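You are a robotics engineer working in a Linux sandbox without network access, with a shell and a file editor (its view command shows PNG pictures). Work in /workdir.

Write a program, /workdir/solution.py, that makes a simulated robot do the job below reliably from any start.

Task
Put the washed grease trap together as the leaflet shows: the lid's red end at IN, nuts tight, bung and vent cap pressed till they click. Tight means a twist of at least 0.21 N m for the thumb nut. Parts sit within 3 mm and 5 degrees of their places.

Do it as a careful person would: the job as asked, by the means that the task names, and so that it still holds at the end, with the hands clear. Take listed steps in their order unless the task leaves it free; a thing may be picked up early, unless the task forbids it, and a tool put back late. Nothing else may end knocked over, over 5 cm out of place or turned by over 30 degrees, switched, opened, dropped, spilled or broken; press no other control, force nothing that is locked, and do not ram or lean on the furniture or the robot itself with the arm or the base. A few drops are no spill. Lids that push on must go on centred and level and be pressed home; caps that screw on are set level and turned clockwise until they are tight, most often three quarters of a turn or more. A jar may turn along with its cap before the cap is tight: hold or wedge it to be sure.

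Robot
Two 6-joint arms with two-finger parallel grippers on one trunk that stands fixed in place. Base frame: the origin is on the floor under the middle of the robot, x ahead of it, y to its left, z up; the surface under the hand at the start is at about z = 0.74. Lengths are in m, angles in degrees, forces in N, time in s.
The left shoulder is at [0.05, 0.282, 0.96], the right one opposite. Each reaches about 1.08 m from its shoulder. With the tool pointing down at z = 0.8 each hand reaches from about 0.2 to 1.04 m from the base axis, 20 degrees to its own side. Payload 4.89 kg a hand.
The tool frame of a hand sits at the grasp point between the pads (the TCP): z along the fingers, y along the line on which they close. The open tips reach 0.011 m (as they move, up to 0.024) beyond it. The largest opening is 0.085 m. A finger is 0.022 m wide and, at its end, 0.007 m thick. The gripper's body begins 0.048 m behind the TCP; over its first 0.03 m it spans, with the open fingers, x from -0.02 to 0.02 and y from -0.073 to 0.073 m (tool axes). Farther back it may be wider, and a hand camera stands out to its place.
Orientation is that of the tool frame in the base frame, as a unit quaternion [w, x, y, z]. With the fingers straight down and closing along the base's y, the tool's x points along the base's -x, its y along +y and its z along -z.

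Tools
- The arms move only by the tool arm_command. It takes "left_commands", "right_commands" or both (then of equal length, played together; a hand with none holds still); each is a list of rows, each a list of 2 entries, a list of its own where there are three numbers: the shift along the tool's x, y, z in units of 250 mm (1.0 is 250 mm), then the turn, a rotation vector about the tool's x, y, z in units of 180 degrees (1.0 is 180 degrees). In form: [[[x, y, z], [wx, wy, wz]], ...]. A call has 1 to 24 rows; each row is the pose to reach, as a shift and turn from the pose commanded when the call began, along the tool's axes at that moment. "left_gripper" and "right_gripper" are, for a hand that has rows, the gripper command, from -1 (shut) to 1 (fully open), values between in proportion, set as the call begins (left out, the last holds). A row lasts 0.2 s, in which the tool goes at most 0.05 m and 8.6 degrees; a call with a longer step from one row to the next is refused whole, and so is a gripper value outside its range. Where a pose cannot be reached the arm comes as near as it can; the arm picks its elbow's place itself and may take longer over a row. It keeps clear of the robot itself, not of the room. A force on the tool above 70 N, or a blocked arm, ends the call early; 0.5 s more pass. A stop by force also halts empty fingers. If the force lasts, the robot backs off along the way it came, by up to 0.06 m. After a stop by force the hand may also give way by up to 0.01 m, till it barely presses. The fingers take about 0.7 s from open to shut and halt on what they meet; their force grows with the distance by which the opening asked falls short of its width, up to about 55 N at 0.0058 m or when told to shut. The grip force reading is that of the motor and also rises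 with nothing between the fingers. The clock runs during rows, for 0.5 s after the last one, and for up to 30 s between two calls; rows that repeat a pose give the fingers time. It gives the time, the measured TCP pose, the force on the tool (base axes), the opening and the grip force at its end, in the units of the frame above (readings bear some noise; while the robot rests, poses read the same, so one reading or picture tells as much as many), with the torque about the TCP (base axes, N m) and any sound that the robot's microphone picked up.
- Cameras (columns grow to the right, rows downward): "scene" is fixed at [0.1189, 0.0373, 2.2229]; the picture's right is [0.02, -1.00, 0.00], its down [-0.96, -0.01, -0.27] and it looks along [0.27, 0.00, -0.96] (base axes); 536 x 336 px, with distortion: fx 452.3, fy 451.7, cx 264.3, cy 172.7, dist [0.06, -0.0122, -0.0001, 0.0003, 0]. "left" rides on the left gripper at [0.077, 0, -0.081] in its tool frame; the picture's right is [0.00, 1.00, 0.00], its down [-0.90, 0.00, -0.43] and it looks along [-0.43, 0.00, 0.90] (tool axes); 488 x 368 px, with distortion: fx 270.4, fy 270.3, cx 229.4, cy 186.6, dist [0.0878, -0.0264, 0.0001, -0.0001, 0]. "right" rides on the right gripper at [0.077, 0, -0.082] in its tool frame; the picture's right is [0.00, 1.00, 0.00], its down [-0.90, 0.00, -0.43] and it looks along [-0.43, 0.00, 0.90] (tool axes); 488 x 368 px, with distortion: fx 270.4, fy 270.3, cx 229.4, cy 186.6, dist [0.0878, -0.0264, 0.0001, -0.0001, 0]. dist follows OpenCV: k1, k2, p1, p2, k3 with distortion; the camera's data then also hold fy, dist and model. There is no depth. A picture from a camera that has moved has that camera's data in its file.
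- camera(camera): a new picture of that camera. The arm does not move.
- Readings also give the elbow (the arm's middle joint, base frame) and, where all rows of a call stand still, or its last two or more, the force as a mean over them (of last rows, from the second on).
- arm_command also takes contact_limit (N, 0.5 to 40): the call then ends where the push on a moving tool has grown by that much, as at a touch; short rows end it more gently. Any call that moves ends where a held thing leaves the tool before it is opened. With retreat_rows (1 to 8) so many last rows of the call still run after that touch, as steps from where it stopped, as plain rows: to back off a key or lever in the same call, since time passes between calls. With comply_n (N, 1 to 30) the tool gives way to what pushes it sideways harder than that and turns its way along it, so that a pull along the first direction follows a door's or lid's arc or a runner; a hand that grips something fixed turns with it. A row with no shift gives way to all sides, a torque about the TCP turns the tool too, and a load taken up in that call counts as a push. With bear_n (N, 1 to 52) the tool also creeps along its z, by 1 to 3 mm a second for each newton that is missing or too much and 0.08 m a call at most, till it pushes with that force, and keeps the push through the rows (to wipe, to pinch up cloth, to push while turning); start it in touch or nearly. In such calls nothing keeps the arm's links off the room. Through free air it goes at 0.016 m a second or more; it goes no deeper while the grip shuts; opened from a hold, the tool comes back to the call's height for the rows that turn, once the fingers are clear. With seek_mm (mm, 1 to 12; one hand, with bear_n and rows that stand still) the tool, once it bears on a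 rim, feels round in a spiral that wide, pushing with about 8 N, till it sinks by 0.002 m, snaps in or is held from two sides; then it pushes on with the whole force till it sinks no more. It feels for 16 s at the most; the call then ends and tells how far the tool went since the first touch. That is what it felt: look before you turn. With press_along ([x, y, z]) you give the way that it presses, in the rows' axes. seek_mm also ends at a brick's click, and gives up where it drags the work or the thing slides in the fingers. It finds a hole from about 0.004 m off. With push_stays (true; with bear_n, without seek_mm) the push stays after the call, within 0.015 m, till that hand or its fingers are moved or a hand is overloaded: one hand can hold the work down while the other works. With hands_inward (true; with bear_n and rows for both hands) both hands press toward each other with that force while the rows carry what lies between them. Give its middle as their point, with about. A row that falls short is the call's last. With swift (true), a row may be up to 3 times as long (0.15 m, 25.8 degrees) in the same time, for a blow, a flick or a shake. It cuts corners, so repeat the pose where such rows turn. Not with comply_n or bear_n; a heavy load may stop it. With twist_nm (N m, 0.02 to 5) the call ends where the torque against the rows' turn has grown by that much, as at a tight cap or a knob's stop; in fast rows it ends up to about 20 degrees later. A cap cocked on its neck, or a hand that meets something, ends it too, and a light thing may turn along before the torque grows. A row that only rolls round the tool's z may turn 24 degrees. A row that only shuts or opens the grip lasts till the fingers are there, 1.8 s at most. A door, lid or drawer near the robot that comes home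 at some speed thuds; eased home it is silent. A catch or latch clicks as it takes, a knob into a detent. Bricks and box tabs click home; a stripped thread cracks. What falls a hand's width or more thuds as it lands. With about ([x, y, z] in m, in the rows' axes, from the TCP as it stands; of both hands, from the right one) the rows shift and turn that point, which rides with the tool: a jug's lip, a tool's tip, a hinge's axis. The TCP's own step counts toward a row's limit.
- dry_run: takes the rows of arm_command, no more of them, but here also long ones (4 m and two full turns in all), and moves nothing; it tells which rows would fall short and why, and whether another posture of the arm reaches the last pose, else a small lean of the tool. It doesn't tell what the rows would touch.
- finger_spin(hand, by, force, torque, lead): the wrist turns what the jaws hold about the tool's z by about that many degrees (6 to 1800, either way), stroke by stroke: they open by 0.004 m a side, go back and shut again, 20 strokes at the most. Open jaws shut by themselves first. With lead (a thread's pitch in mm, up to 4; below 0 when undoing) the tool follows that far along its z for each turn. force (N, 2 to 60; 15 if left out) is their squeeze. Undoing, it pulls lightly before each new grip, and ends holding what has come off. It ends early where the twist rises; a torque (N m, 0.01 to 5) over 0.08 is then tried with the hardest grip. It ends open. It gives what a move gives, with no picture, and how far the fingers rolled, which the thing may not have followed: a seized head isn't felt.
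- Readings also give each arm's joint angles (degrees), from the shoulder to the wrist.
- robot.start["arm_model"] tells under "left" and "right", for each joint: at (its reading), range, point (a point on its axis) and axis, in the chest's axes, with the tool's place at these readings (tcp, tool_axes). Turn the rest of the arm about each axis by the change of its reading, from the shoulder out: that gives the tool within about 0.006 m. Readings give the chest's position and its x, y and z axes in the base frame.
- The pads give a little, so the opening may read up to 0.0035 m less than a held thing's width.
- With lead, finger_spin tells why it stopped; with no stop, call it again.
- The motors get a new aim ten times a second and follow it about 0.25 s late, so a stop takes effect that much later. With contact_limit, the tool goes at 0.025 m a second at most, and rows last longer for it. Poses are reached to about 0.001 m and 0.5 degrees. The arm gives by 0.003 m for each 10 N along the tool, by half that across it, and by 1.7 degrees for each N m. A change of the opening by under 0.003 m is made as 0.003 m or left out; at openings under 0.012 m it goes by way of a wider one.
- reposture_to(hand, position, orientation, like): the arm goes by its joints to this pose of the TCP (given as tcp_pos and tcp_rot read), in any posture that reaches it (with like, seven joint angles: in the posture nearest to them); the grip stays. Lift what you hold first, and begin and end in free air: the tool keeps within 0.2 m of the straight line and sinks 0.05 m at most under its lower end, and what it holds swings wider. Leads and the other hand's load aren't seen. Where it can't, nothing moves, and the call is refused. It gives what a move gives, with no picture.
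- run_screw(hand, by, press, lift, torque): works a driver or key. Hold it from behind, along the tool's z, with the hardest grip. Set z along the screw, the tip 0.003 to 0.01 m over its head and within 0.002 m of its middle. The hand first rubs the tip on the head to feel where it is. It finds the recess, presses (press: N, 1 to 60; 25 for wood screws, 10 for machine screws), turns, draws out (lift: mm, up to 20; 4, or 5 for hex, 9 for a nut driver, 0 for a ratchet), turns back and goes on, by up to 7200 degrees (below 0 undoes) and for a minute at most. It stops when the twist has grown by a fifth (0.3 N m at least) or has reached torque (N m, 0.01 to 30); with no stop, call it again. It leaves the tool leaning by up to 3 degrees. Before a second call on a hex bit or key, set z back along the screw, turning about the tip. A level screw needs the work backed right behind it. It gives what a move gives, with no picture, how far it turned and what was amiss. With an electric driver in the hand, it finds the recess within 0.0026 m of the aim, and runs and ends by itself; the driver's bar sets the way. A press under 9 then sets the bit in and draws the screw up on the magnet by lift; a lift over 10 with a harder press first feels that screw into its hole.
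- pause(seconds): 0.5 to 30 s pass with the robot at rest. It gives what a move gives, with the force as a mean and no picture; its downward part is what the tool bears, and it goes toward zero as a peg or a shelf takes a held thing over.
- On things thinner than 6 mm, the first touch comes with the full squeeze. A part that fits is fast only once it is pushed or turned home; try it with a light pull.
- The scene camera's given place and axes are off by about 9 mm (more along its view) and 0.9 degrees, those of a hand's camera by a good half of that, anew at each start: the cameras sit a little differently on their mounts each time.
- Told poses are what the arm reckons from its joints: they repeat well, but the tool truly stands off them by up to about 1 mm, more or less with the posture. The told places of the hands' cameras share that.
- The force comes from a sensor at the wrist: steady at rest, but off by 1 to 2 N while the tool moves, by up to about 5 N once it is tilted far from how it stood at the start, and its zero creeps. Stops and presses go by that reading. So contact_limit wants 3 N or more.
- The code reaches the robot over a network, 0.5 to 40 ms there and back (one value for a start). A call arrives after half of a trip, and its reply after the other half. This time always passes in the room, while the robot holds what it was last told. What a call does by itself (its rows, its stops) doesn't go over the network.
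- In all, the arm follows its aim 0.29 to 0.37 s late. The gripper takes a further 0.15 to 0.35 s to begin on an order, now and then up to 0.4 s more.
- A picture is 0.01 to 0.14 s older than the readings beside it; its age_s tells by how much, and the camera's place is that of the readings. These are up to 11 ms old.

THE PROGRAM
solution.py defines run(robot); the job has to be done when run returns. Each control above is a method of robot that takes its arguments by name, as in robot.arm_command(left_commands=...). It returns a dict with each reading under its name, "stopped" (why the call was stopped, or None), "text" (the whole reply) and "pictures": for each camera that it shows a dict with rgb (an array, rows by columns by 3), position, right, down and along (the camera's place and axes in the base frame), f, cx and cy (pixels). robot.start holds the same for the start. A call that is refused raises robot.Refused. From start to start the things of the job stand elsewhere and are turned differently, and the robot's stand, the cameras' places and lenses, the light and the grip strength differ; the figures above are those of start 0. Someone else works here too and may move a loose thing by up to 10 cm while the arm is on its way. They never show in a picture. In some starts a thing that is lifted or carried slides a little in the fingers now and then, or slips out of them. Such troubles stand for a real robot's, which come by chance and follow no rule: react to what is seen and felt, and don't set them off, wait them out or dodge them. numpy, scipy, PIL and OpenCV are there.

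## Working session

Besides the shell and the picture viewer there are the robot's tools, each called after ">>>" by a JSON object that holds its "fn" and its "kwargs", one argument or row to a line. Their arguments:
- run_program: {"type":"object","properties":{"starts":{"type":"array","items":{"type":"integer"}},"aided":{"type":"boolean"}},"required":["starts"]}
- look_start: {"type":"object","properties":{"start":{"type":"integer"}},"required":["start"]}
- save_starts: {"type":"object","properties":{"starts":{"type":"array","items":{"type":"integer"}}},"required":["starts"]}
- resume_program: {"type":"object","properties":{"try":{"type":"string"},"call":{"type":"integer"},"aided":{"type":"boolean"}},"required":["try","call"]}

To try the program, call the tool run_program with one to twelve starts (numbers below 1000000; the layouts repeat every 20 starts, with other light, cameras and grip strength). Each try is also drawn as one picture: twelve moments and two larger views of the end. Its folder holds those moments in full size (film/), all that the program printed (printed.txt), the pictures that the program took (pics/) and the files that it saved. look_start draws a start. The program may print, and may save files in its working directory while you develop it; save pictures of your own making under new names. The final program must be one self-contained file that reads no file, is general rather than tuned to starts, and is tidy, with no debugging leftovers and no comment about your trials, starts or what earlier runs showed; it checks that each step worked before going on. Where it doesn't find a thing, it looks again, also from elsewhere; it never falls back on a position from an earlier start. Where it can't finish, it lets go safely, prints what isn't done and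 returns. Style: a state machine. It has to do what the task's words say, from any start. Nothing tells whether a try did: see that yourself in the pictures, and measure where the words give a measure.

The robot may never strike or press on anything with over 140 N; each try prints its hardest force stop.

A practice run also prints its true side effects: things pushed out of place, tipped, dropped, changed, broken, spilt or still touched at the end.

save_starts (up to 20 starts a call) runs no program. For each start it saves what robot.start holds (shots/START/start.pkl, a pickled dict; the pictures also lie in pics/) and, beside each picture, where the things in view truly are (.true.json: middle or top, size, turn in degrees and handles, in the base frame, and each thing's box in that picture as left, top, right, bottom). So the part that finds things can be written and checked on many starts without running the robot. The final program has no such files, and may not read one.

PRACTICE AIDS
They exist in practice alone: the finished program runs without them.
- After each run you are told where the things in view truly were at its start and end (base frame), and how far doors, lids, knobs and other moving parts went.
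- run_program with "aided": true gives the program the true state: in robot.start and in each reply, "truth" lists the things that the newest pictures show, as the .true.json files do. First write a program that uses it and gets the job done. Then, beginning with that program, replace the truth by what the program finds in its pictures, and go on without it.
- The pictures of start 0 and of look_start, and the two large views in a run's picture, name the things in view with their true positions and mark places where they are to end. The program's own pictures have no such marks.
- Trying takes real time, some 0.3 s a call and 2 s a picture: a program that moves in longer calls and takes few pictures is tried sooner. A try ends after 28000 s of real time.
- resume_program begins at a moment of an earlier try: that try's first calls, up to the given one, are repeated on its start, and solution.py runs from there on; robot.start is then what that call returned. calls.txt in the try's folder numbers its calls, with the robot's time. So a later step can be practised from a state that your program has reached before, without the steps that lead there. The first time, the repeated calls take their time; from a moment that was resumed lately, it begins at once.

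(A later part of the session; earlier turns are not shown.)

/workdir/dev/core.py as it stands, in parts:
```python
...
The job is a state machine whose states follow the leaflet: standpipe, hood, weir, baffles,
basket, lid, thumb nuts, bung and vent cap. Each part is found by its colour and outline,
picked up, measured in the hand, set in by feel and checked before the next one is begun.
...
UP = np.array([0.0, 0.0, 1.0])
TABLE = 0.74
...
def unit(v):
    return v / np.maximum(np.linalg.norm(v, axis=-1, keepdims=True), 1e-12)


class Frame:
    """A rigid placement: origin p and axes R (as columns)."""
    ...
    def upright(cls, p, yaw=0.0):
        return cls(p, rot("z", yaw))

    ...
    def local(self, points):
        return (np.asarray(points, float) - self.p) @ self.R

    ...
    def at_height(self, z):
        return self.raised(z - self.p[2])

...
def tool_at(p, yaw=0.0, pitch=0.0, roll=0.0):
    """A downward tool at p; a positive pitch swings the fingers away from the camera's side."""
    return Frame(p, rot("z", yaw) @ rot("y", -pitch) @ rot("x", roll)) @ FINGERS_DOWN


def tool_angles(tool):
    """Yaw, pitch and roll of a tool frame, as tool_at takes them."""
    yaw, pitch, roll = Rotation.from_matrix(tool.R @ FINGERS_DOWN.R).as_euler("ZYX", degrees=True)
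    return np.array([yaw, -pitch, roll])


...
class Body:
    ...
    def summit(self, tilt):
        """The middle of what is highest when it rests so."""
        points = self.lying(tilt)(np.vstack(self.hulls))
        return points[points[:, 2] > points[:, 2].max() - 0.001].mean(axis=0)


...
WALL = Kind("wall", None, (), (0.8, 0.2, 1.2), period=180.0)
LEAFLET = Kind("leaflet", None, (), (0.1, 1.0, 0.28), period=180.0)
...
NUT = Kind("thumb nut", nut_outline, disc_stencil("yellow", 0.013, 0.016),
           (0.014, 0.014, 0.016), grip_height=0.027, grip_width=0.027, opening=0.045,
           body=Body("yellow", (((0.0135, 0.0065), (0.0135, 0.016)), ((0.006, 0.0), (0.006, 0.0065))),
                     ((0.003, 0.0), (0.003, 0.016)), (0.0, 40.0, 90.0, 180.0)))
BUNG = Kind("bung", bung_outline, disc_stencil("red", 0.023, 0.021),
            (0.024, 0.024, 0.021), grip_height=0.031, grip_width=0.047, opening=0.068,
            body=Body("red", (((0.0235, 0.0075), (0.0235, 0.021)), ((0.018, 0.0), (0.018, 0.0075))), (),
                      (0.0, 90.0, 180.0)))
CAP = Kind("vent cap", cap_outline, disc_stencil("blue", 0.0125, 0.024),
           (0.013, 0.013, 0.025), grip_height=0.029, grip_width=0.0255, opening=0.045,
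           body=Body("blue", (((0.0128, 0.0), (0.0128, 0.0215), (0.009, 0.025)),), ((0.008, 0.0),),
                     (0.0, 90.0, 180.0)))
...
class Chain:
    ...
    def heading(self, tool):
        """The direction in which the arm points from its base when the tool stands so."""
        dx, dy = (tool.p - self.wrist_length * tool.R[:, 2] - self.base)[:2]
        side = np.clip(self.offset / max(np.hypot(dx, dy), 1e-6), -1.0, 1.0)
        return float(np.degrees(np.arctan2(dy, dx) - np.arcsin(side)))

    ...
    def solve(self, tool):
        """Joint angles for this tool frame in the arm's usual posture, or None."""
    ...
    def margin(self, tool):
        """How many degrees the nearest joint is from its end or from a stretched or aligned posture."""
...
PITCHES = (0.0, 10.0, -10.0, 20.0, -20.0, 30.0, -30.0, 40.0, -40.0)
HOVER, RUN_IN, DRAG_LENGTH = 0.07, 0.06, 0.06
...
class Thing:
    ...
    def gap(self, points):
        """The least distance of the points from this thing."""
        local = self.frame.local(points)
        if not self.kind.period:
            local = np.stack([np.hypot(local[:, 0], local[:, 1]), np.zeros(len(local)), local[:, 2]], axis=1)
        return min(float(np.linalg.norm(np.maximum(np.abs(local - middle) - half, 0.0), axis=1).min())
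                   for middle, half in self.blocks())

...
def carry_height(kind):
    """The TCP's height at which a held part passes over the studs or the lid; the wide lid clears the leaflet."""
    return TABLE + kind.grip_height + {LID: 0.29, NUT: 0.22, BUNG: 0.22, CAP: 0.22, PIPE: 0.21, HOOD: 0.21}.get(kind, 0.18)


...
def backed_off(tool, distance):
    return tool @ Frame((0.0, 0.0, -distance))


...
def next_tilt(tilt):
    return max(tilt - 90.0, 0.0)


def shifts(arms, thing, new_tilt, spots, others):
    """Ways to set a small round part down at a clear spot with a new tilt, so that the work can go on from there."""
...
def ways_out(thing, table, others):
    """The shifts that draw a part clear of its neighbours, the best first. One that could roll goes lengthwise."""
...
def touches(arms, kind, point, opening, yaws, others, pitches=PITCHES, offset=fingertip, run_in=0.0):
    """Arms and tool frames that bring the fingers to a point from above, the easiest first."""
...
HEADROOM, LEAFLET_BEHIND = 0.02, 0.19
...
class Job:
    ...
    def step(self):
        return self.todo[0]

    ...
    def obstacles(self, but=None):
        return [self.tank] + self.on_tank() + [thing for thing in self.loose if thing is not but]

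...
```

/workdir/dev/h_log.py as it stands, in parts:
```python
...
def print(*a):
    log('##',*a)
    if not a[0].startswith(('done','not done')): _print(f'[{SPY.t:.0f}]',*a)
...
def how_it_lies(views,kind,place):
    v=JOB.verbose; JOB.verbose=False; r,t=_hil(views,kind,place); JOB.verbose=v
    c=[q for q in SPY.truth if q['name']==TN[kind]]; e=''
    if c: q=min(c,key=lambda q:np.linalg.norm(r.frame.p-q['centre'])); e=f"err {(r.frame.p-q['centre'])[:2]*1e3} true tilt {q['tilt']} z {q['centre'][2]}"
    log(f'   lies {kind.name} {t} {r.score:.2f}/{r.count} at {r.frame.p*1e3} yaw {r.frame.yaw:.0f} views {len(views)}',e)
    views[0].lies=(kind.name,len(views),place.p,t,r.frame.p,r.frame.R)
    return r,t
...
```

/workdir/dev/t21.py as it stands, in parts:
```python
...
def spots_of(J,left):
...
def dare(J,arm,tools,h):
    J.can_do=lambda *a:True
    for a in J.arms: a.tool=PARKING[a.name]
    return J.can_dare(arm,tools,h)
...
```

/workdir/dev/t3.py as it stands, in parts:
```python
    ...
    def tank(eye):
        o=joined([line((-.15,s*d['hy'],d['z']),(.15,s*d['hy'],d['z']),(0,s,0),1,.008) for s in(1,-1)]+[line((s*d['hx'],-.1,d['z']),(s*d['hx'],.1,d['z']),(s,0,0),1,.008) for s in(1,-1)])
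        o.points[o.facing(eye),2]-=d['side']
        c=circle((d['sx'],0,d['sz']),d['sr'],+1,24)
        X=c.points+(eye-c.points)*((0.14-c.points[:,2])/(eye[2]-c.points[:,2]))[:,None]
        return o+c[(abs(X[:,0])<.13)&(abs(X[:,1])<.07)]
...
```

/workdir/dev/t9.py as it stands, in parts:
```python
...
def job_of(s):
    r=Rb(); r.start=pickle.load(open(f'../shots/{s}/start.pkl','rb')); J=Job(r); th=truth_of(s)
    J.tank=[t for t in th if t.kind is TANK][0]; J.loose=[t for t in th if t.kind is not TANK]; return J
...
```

View /workdir/runs/031_start0/film.png

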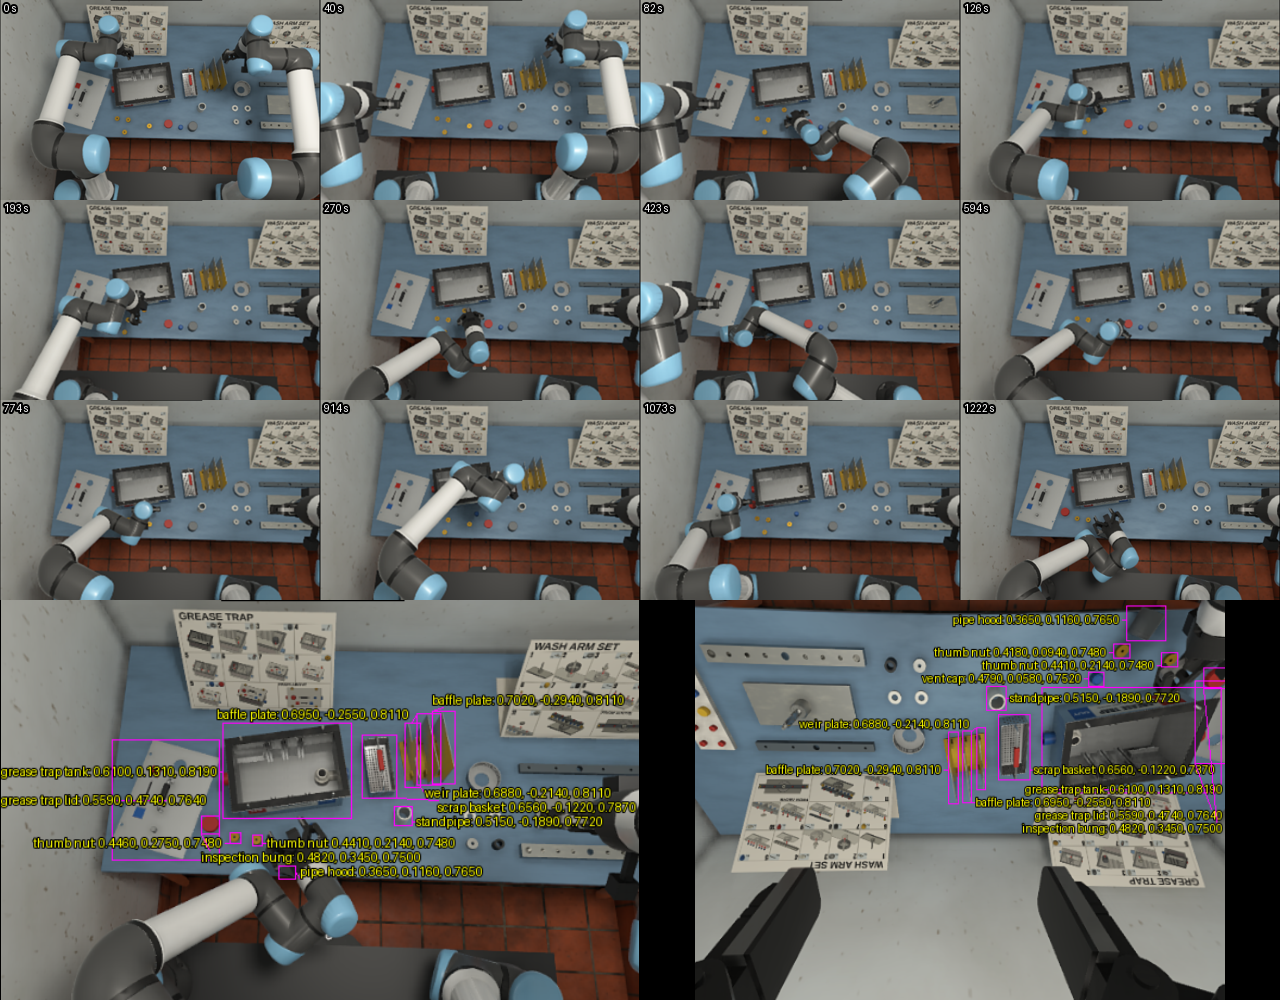

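```bash
cd /workdir; cat > /tmp/t.py <<'E'
from t9 import *
J=job_of(0); a=J.arms[0]; print(a.chain.range.T)
t=tool_at(J.tank.frame((-.0354,-.1473,.0585)),-150,-60); e=backed_off(t,RUN_IN)
for p in [t]+[e.at_height(z) for z in (e.p[2],.87,.9,.95,1.)]: print(p.p,a.chain.solve(p),a.chain.margin(p),a.chain.heading(p))
E
dev/py /tmp/t.py; tail -16 runs/031_start0/calls.txt | tr '\n' ';'; ls runs/031_start0
```

```text
[[-170.  -95.    2.  -66. -170. -175.]
 [ 170.  112.  164.  273.  170.  175.]]
[0.46 0.14 0.8 ] [  42.87   44.19  130.57  201.82  145.84 -121.7 ] 9.15986190604761 -42.86872351997722
[0.41 0.11 0.83] [  49.7    36.07  132.38  185.72  148.45 -110.06] 6.545196452508492 -49.71104484117418
[0.41 0.11 0.87] [  49.71   28.66  132.7   178.59  148.44 -110.02] 6.563128287548636 -49.71104484117418
[0.41 0.11 0.9 ] [  49.72   23.52  132.45  173.2   148.43 -110.  ] 6.56849275503734 -49.71104484117418
[0.41 0.11 0.95] [  49.72   15.58  131.15  163.95  148.43 -110.  ] 6.569551277721274 -49.71104484117418
[0.41 0.11 1.  ] [  49.71    8.65  128.75  154.63  148.43 -110.01] 6.569571886249406 -49.71104484117418
544 1201.3 s arm_command;545 1203.6 s arm_command;546 1203.7 s dry_run;547 1203.7 s dry_run;548 1207.9 s arm_command;549 1211.2 s arm_command;550 1212.7 s arm_command;551 1213.8 s arm_command;552 1215.8 s arm_command;553 1216.7 s arm_command;554 1217.6 s arm_command;555 1218.5 s arm_command;556 1219.3 s arm_command;557 1220.2 s arm_command;558 1221.1 s arm_command;559 1221.9 s arm_command;calls.txt
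film
film.png
log.txt
pics
printed.txt
solution.py
views.pkl
```

```bash
cd /workdir; for s in 0 1 4 5 8 9 12 14 15 17; do grep -E 'lies|dragged|press 5.0' runs/031_start$s/log.txt | grep -B2 -A1 dragged | sed -E 's/ +/ /g; s/ yaw -?[0-9]+ views [0-9]//; s/err \[[^]]*\]//; s/T=.*//; s/true tilt/T/; s/thumb nut/nut/; s/vent cap/cap/; s/\[[0-9]+\] //; s/0\.[0-9]+\/3 at//; s/740\. ?\]/]/; s/ z 0.*//' | tr '\n' ' ' | sed 's/-- /\n/g' | cut -c1-230; echo; done | grep .
```

```text
lies nut 180.0  [501.5 128.5 ]  T 180 press 5.0 [ -14.9 -125.6 37.8] F=[ 1.6 -1. 6. ]  dragged left [15.1 40.1 -0.1] [-46.4 -38. 0. ] lies nut 180.0  [502.3 128.3 ]  T 180 press 5.0 [ -13.9 -130.3 33.3] F=[ 1.1 -2.3 4.1]  dragged 
lies cap 0.0  [493.4 138.2 ]  T 0 press 5.0 [ -28.2 -124.8 50.5] F=[1.4 0.5 6.1]  dragged left [ 0. 30.1 -0.1] [-57.6 16.6 0. ] lies cap 0.0  [499.2 135.2 ]  T 0 
lies bung 0.0  [524.5 305.7 ]  T 0 press 5.0 [-192.8 -63.6 46.6] F=[2.8 0.2 6. ]  dragged left [-30.1 30. 0. ] [-44.2 40.6 0. ] lies bung 0.0  [480.8 345.4 ]  T 0 
lies nut 0.0  [471.7 127.3 ]  T 0 press 5.0 [ 45.2 -128.1 39.6] F=[-1.1 -2.4 4.9]  dragged left [-0.1 50.2 -0.1] [-59.9 -3.1 0. ] lies nut 0.0  [472.4 128.2 ]  T 0 lies cap 180.0  [414.4 19.5 ]  press 5.0 [ 146.9 -176.8 48.9] F=[-
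lies bung 0.0  [421.2 95.9 ]  T 0 press 5.0 [ 76.6 -155.9 46.4] F=[-1. -1.5 5.5]  dragged left [-29.9 10. -0.2] [-29.2 -52.4 0. ] lies bung 0.0  [392. 43.9 ]  T 0 
lies nut 180.0  [399.7 266.6 ]  T 180 press 5.0 [ -3.2 -127.3 33.2] F=[ 0.7 -0.4 7.5]  dragged left [30. 50. 0.1] [-55.5 -22.8 0. ] lies nut 180.0  [398.5 265.6 ]  
lies cap 90.0  [388. 265.7 ]  T 90 press 5.0 [ -15.5 -128.4 52. ] F=[ 0.6 -1.2 5.5]  dragged right [-0.3 29.8 -0. ] [-58.9 -11.3 0. ] lies cap 90.0  [377.2 262.8 ]  T 134 
lies bung 0.0  [370.2 254.3 ]  T 0 press 5.0 [ 2.9 -145.1 46.8] F=[ 0.3 -0.4 7.4]  dragged left [30.2 29.9 -0.3] [-55.1 -23.9 0. ] lies bung 0.0  [340.2 241.7 ]  T 0 
lies hood 90.0  [336.9 472. ]  T 0 lies standpipe 0.0  [394.8 97.9 ]  T 0 dragged left [15. 50. 0.] [-44. -40.8 0. ] lies standpipe 90.0  [375.2 76.4 ]  T 90 
lies nut 0.0  [417. 276. ]  T 0 press 5.0 [-158.2 -107.4 41. ] F=[-0.9 -1.6 7.5]  dragged left [-90.2 40. 0.2] [-55.3 23.3 0. ] lies nut 0.0  [410.8 272.7 ]  T 0 
lies hood 0.0  [383.1 102.2 ]  T 0 press 5.0 [172.7 -82.4 73.9] F=[-1. -0.8 5.4]  dragged left [-90.2 -19.9 0.1] [-44.9 -39.8 0. ] lies hood 0.0  [339.1 63. ]  T 0 
lies bung 90.0  [696.8 27.3 ]  T 54 press 5.0 [ 40.5 121.7 68.5] F=[ 0.2 -1.5 4.7]  dragged left [-89.9 -10. -0.2] [ 1.4 -60. 0. ] lies bung 180.0  [696.8 -7.6 ]  
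lies hood 90.0  [549.8 83.4 ]  T 90 press 5.0 [190.7 69.6 72.8] F=[0.9 1.1 7.6]  dragged left [-0.1 0.2 -0.1] [-42.2 -42.6 0. ] lies hood 90.0  [518.6 80.7 ]  T 90 
lies standpipe 90.0  [674. 18.5 ]  T 90 press 5.0 [ 61.6 139.7 64.4] F=[-1.3 -0.3 6. ]  dragged left [-90.2 -10. 0.1] [ 0. -60. 0.] lies standpipe 90.0  [664.7 -31.6 ]  T 90 
lies nut 90.0  [536. 295.1 ]  T 90 press 5.0 [ -7.3 -141.5 53.4] F=[-0.4 -0.8 8.2]  dragged left [-0.1 20. 0. ] [-2.5 59.9 0. ] lies nut 180.0  [532.6 312.2 ]  T 180 
lies bung 0.0  [524.5 390.2 ]  T 0 press 5.0 [-100.7 -144.6 47.4] F=[-0.5 -1.1 5.5]  dragged left [-0.2 20. -0.1] [-59.3 -8.8 0. ] lies bung 0.0  [465.6 381.3 ]  T 0 lies hood 90.0  [524. 271.8 ]  T 90 press 5.0 [ 17.6 -148.6 73.1
lies nut 0.0  [377.2 141.1 ]  T 0 press 5.0 [ 44.4 -128.2 41.8] F=[0.3 0.5 7.7]  dragged left [ 0. 30.3 -0.1] [-58.2 14.7 0. ] lies nut 0.0  [378. 141.6 ]  T 0 lies bung 0.0  [347.9 81.8 ]  T 0 press 5.0 [ 102.9 -148.1 46.9] F=[ 0
lies nut 0.0  [568.4 394.8 ]  T 0 press 5.0 [ 42.5 124.7 41.6] F=[ 0.9 -1.1 5.4]  dragged left [-30.1 39.8 -0.2] [-54.8 24.4 0. ] lies nut 0.0  [568.3 395.5 ]  T 0 lies cap 90.0  [462.2 113.8 ]  T 87 press 5.0 [-250.1 34.4 49.8] F
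lies nut 40.0  [562.5 395.4 ]  T 40 press 5.0 [-140.9 -121.7 47.4] F=[-0.4 0.1 5.9]  dragged left [-0. 29.9 0.1] [-57.5 17.3 0. ] lies nut 40.0  [562.9 395.6 ]  T 41 press 5.0 [-141.6 -120.7 48.1] F=[ 0. -0.7 7.4]  dragged left [-
lies standpipe 90.0  [503. 145.1 ]  T 90 press 5.0 [ 107.9 -153.3 64.9] F=[0.1 0.4 5.6]  dragged left [-14.7 20.1 0.2] [-49.3 34.3 0. ] lies standpipe 90.0  [451. 158.5 ]  T 90 
```

```bash
cd /workdir; cat > dev/t22.py <<'E'
from t21 import *
rng=np.random.default_rng(int(sys.argv[1])); stat={}
for s in map(int,sys.argv[2:]):
    for kind in (NUT,NUT,NUT,BUNG,CAP):
        J=job_of(s); m=J.tank.frame.p; left=m[1]+.48
        while J.step.kind is not kind:
            ts=[t for t in J.loose if t.kind is J.step.kind]
            if ts: J.loose.remove(ts[0])
            J.todo.pop(0)
        src=[t for t in J.loose if t.kind is kind]
        if not src: continue
        src=src[rng.integers(len(src))]; J.loose.remove(src)
        J.bounds=[Thing(WALL,Frame((m[0],left+WALL.size[1],TABLE))),Thing(LEAFLET,Frame(m+(LEAFLET_BEHIND+LEAFLET.size[0],0,0)))]
        J.table=np.array([[m[0]-.28,-.5],[.95,-.5],[.95,left],[m[0]-.28,left]],np.float32)
        while 1:
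            q=J.tank.frame.local(src.frame.p)+rng.normal(0,.04,3); c=np.clip(q,(-.141,-.086,0),(.141,.086,0)); o=unit((q-c)*(1,1,0))
            p=J.tank.frame(c+o*(kind.size[0]+rng.uniform(.001,.015)))
            if o.any() and all(t.gap(p[None]+.01*UP)>kind.size[0] for t in J.obstacles()): break
        tilt=rng.choice({NUT:[0,40,90,180,180],BUNG:[0,180,90],CAP:[0,90,90,180]}[kind]); th=Thing(kind,Frame.upright(p,rng.uniform(0,360)),float(tilt))
        J.spots=spots_of(J,left); got=None; t0=time.time()
        for t in sorted({next_tilt(th.tilt),th.tilt}):
            for sh in shifts(J.arms,th,t,J.spots,J.obstacles()+J.bounds):
                if dare(J,sh.arm,[backed_off(x,RUN_IN) for x in (sh.take,sh.put)],carry_height(kind)): got=sh; break
            if got: break
        r='take'
        if not got:
            others=J.obstacles()+J.bounds; ways=ways_out(th,J.table,others)
            op=touches(J.arms,kind,th.frame(kind.body.summit(th.tilt)),0.,np.arange(0,360,15.),others,PITCHES+(50.,-50.),run_in=RUN_IN)
            r='drag%d'%tool_angles(op[0][1])[1] if ways and op else 'NONE(%d ways)'%len(ways)
        stat.setdefault((kind.name,int(tilt)),[]).append(r)
for k in sorted(stat): print(k,' '.join(stat[k]))
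E
(dev/py /workdir/dev/t22.py 1 0 1 2 3 4 5 6 7 8 9 > /tmp/o1 2>&1 &  dev/py /workdir/dev/t22.py 2 10 11 12 13 14 15 16 17 18 19 > /tmp/o2 2>&1; wait); sort /tmp/o1 /tmp/o2
```

```text
('bung', 0) take take take
('bung', 0) take take take take
('bung', 180) take take take
('bung', 180) take take take
('bung', 90) take take take
('bung', 90) take take take take
('thumb nut', 0) drag39 NONE(6 ways) take take take take take drag39
('thumb nut', 0) drag39 take take NONE(5 ways) NONE(4 ways) take take drag50
('thumb nut', 180) drag50 NONE(5 ways) take take take take take NONE(4 ways) take take NONE(5 ways) take take
('thumb nut', 180) take take NONE(4 ways) take take take take take NONE(6 ways) take take take NONE(4 ways) drag29
('thumb nut', 40) NONE(6 ways) drag-40 drag39 drag29 NONE(6 ways) drag50
('thumb nut', 40) drag39 drag29 take drag29
('thumb nut', 90) drag19 NONE(3 ways) take drag50 drag50
('thumb nut', 90) drag39 drag50
('vent cap', 0) take take take
('vent cap', 0) take take take
('vent cap', 180) take take
('vent cap', 180) take take take take
('vent cap', 90) drag50 take take drag39 drag29
('vent cap', 90) take take take
```

```bash
cd /workdir; wc -l src/*; cat dev/build.sh; cat dev/ed.py; cat dev/py
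```

```text
   99 src/10_head.py
  265 src/20_view.py
  209 src/30_parts.py
  174 src/40_search.py
  264 src/50_arm.py
  256 src/60_plan.py
  753 src/70_job.py
 2020 total
#!/bin/bash
cd /workdir; cat src/*.py > solution.py; cp solution.py dev/core.py
for n in "$@"; do [ -f dev/$n.py ] && cat dev/$n.py >> solution.py || cat dev/h_$n.py >> solution.py; done
python3 -c "import ast;ast.parse(open('solution.py').read())"
import os
os.chdir('/workdir')
H='src/10_head.py';V='src/20_view.py';K='src/30_parts.py';S='src/40_search.py';A='src/50_arm.py';P='src/60_plan.py';J='src/70_job.py';L='dev/h_log.py'
def sub(p,old,new,cnt=1):
    s=open(p).read(); assert s.count(old)>=1,(p,old[:70]); open(p,'w').write(s.replace(old,new,cnt))
def between(p,a,b,new):
    s=open(p).read(); i=s.index(a); j=s.index(b,i); open(p,'w').write(s[:i]+new+s[j:])
#!/bin/bash
cd /workdir/dev; PYTHONPATH=/workdir/dev:$PYTHONPATH python3 "$@"
```

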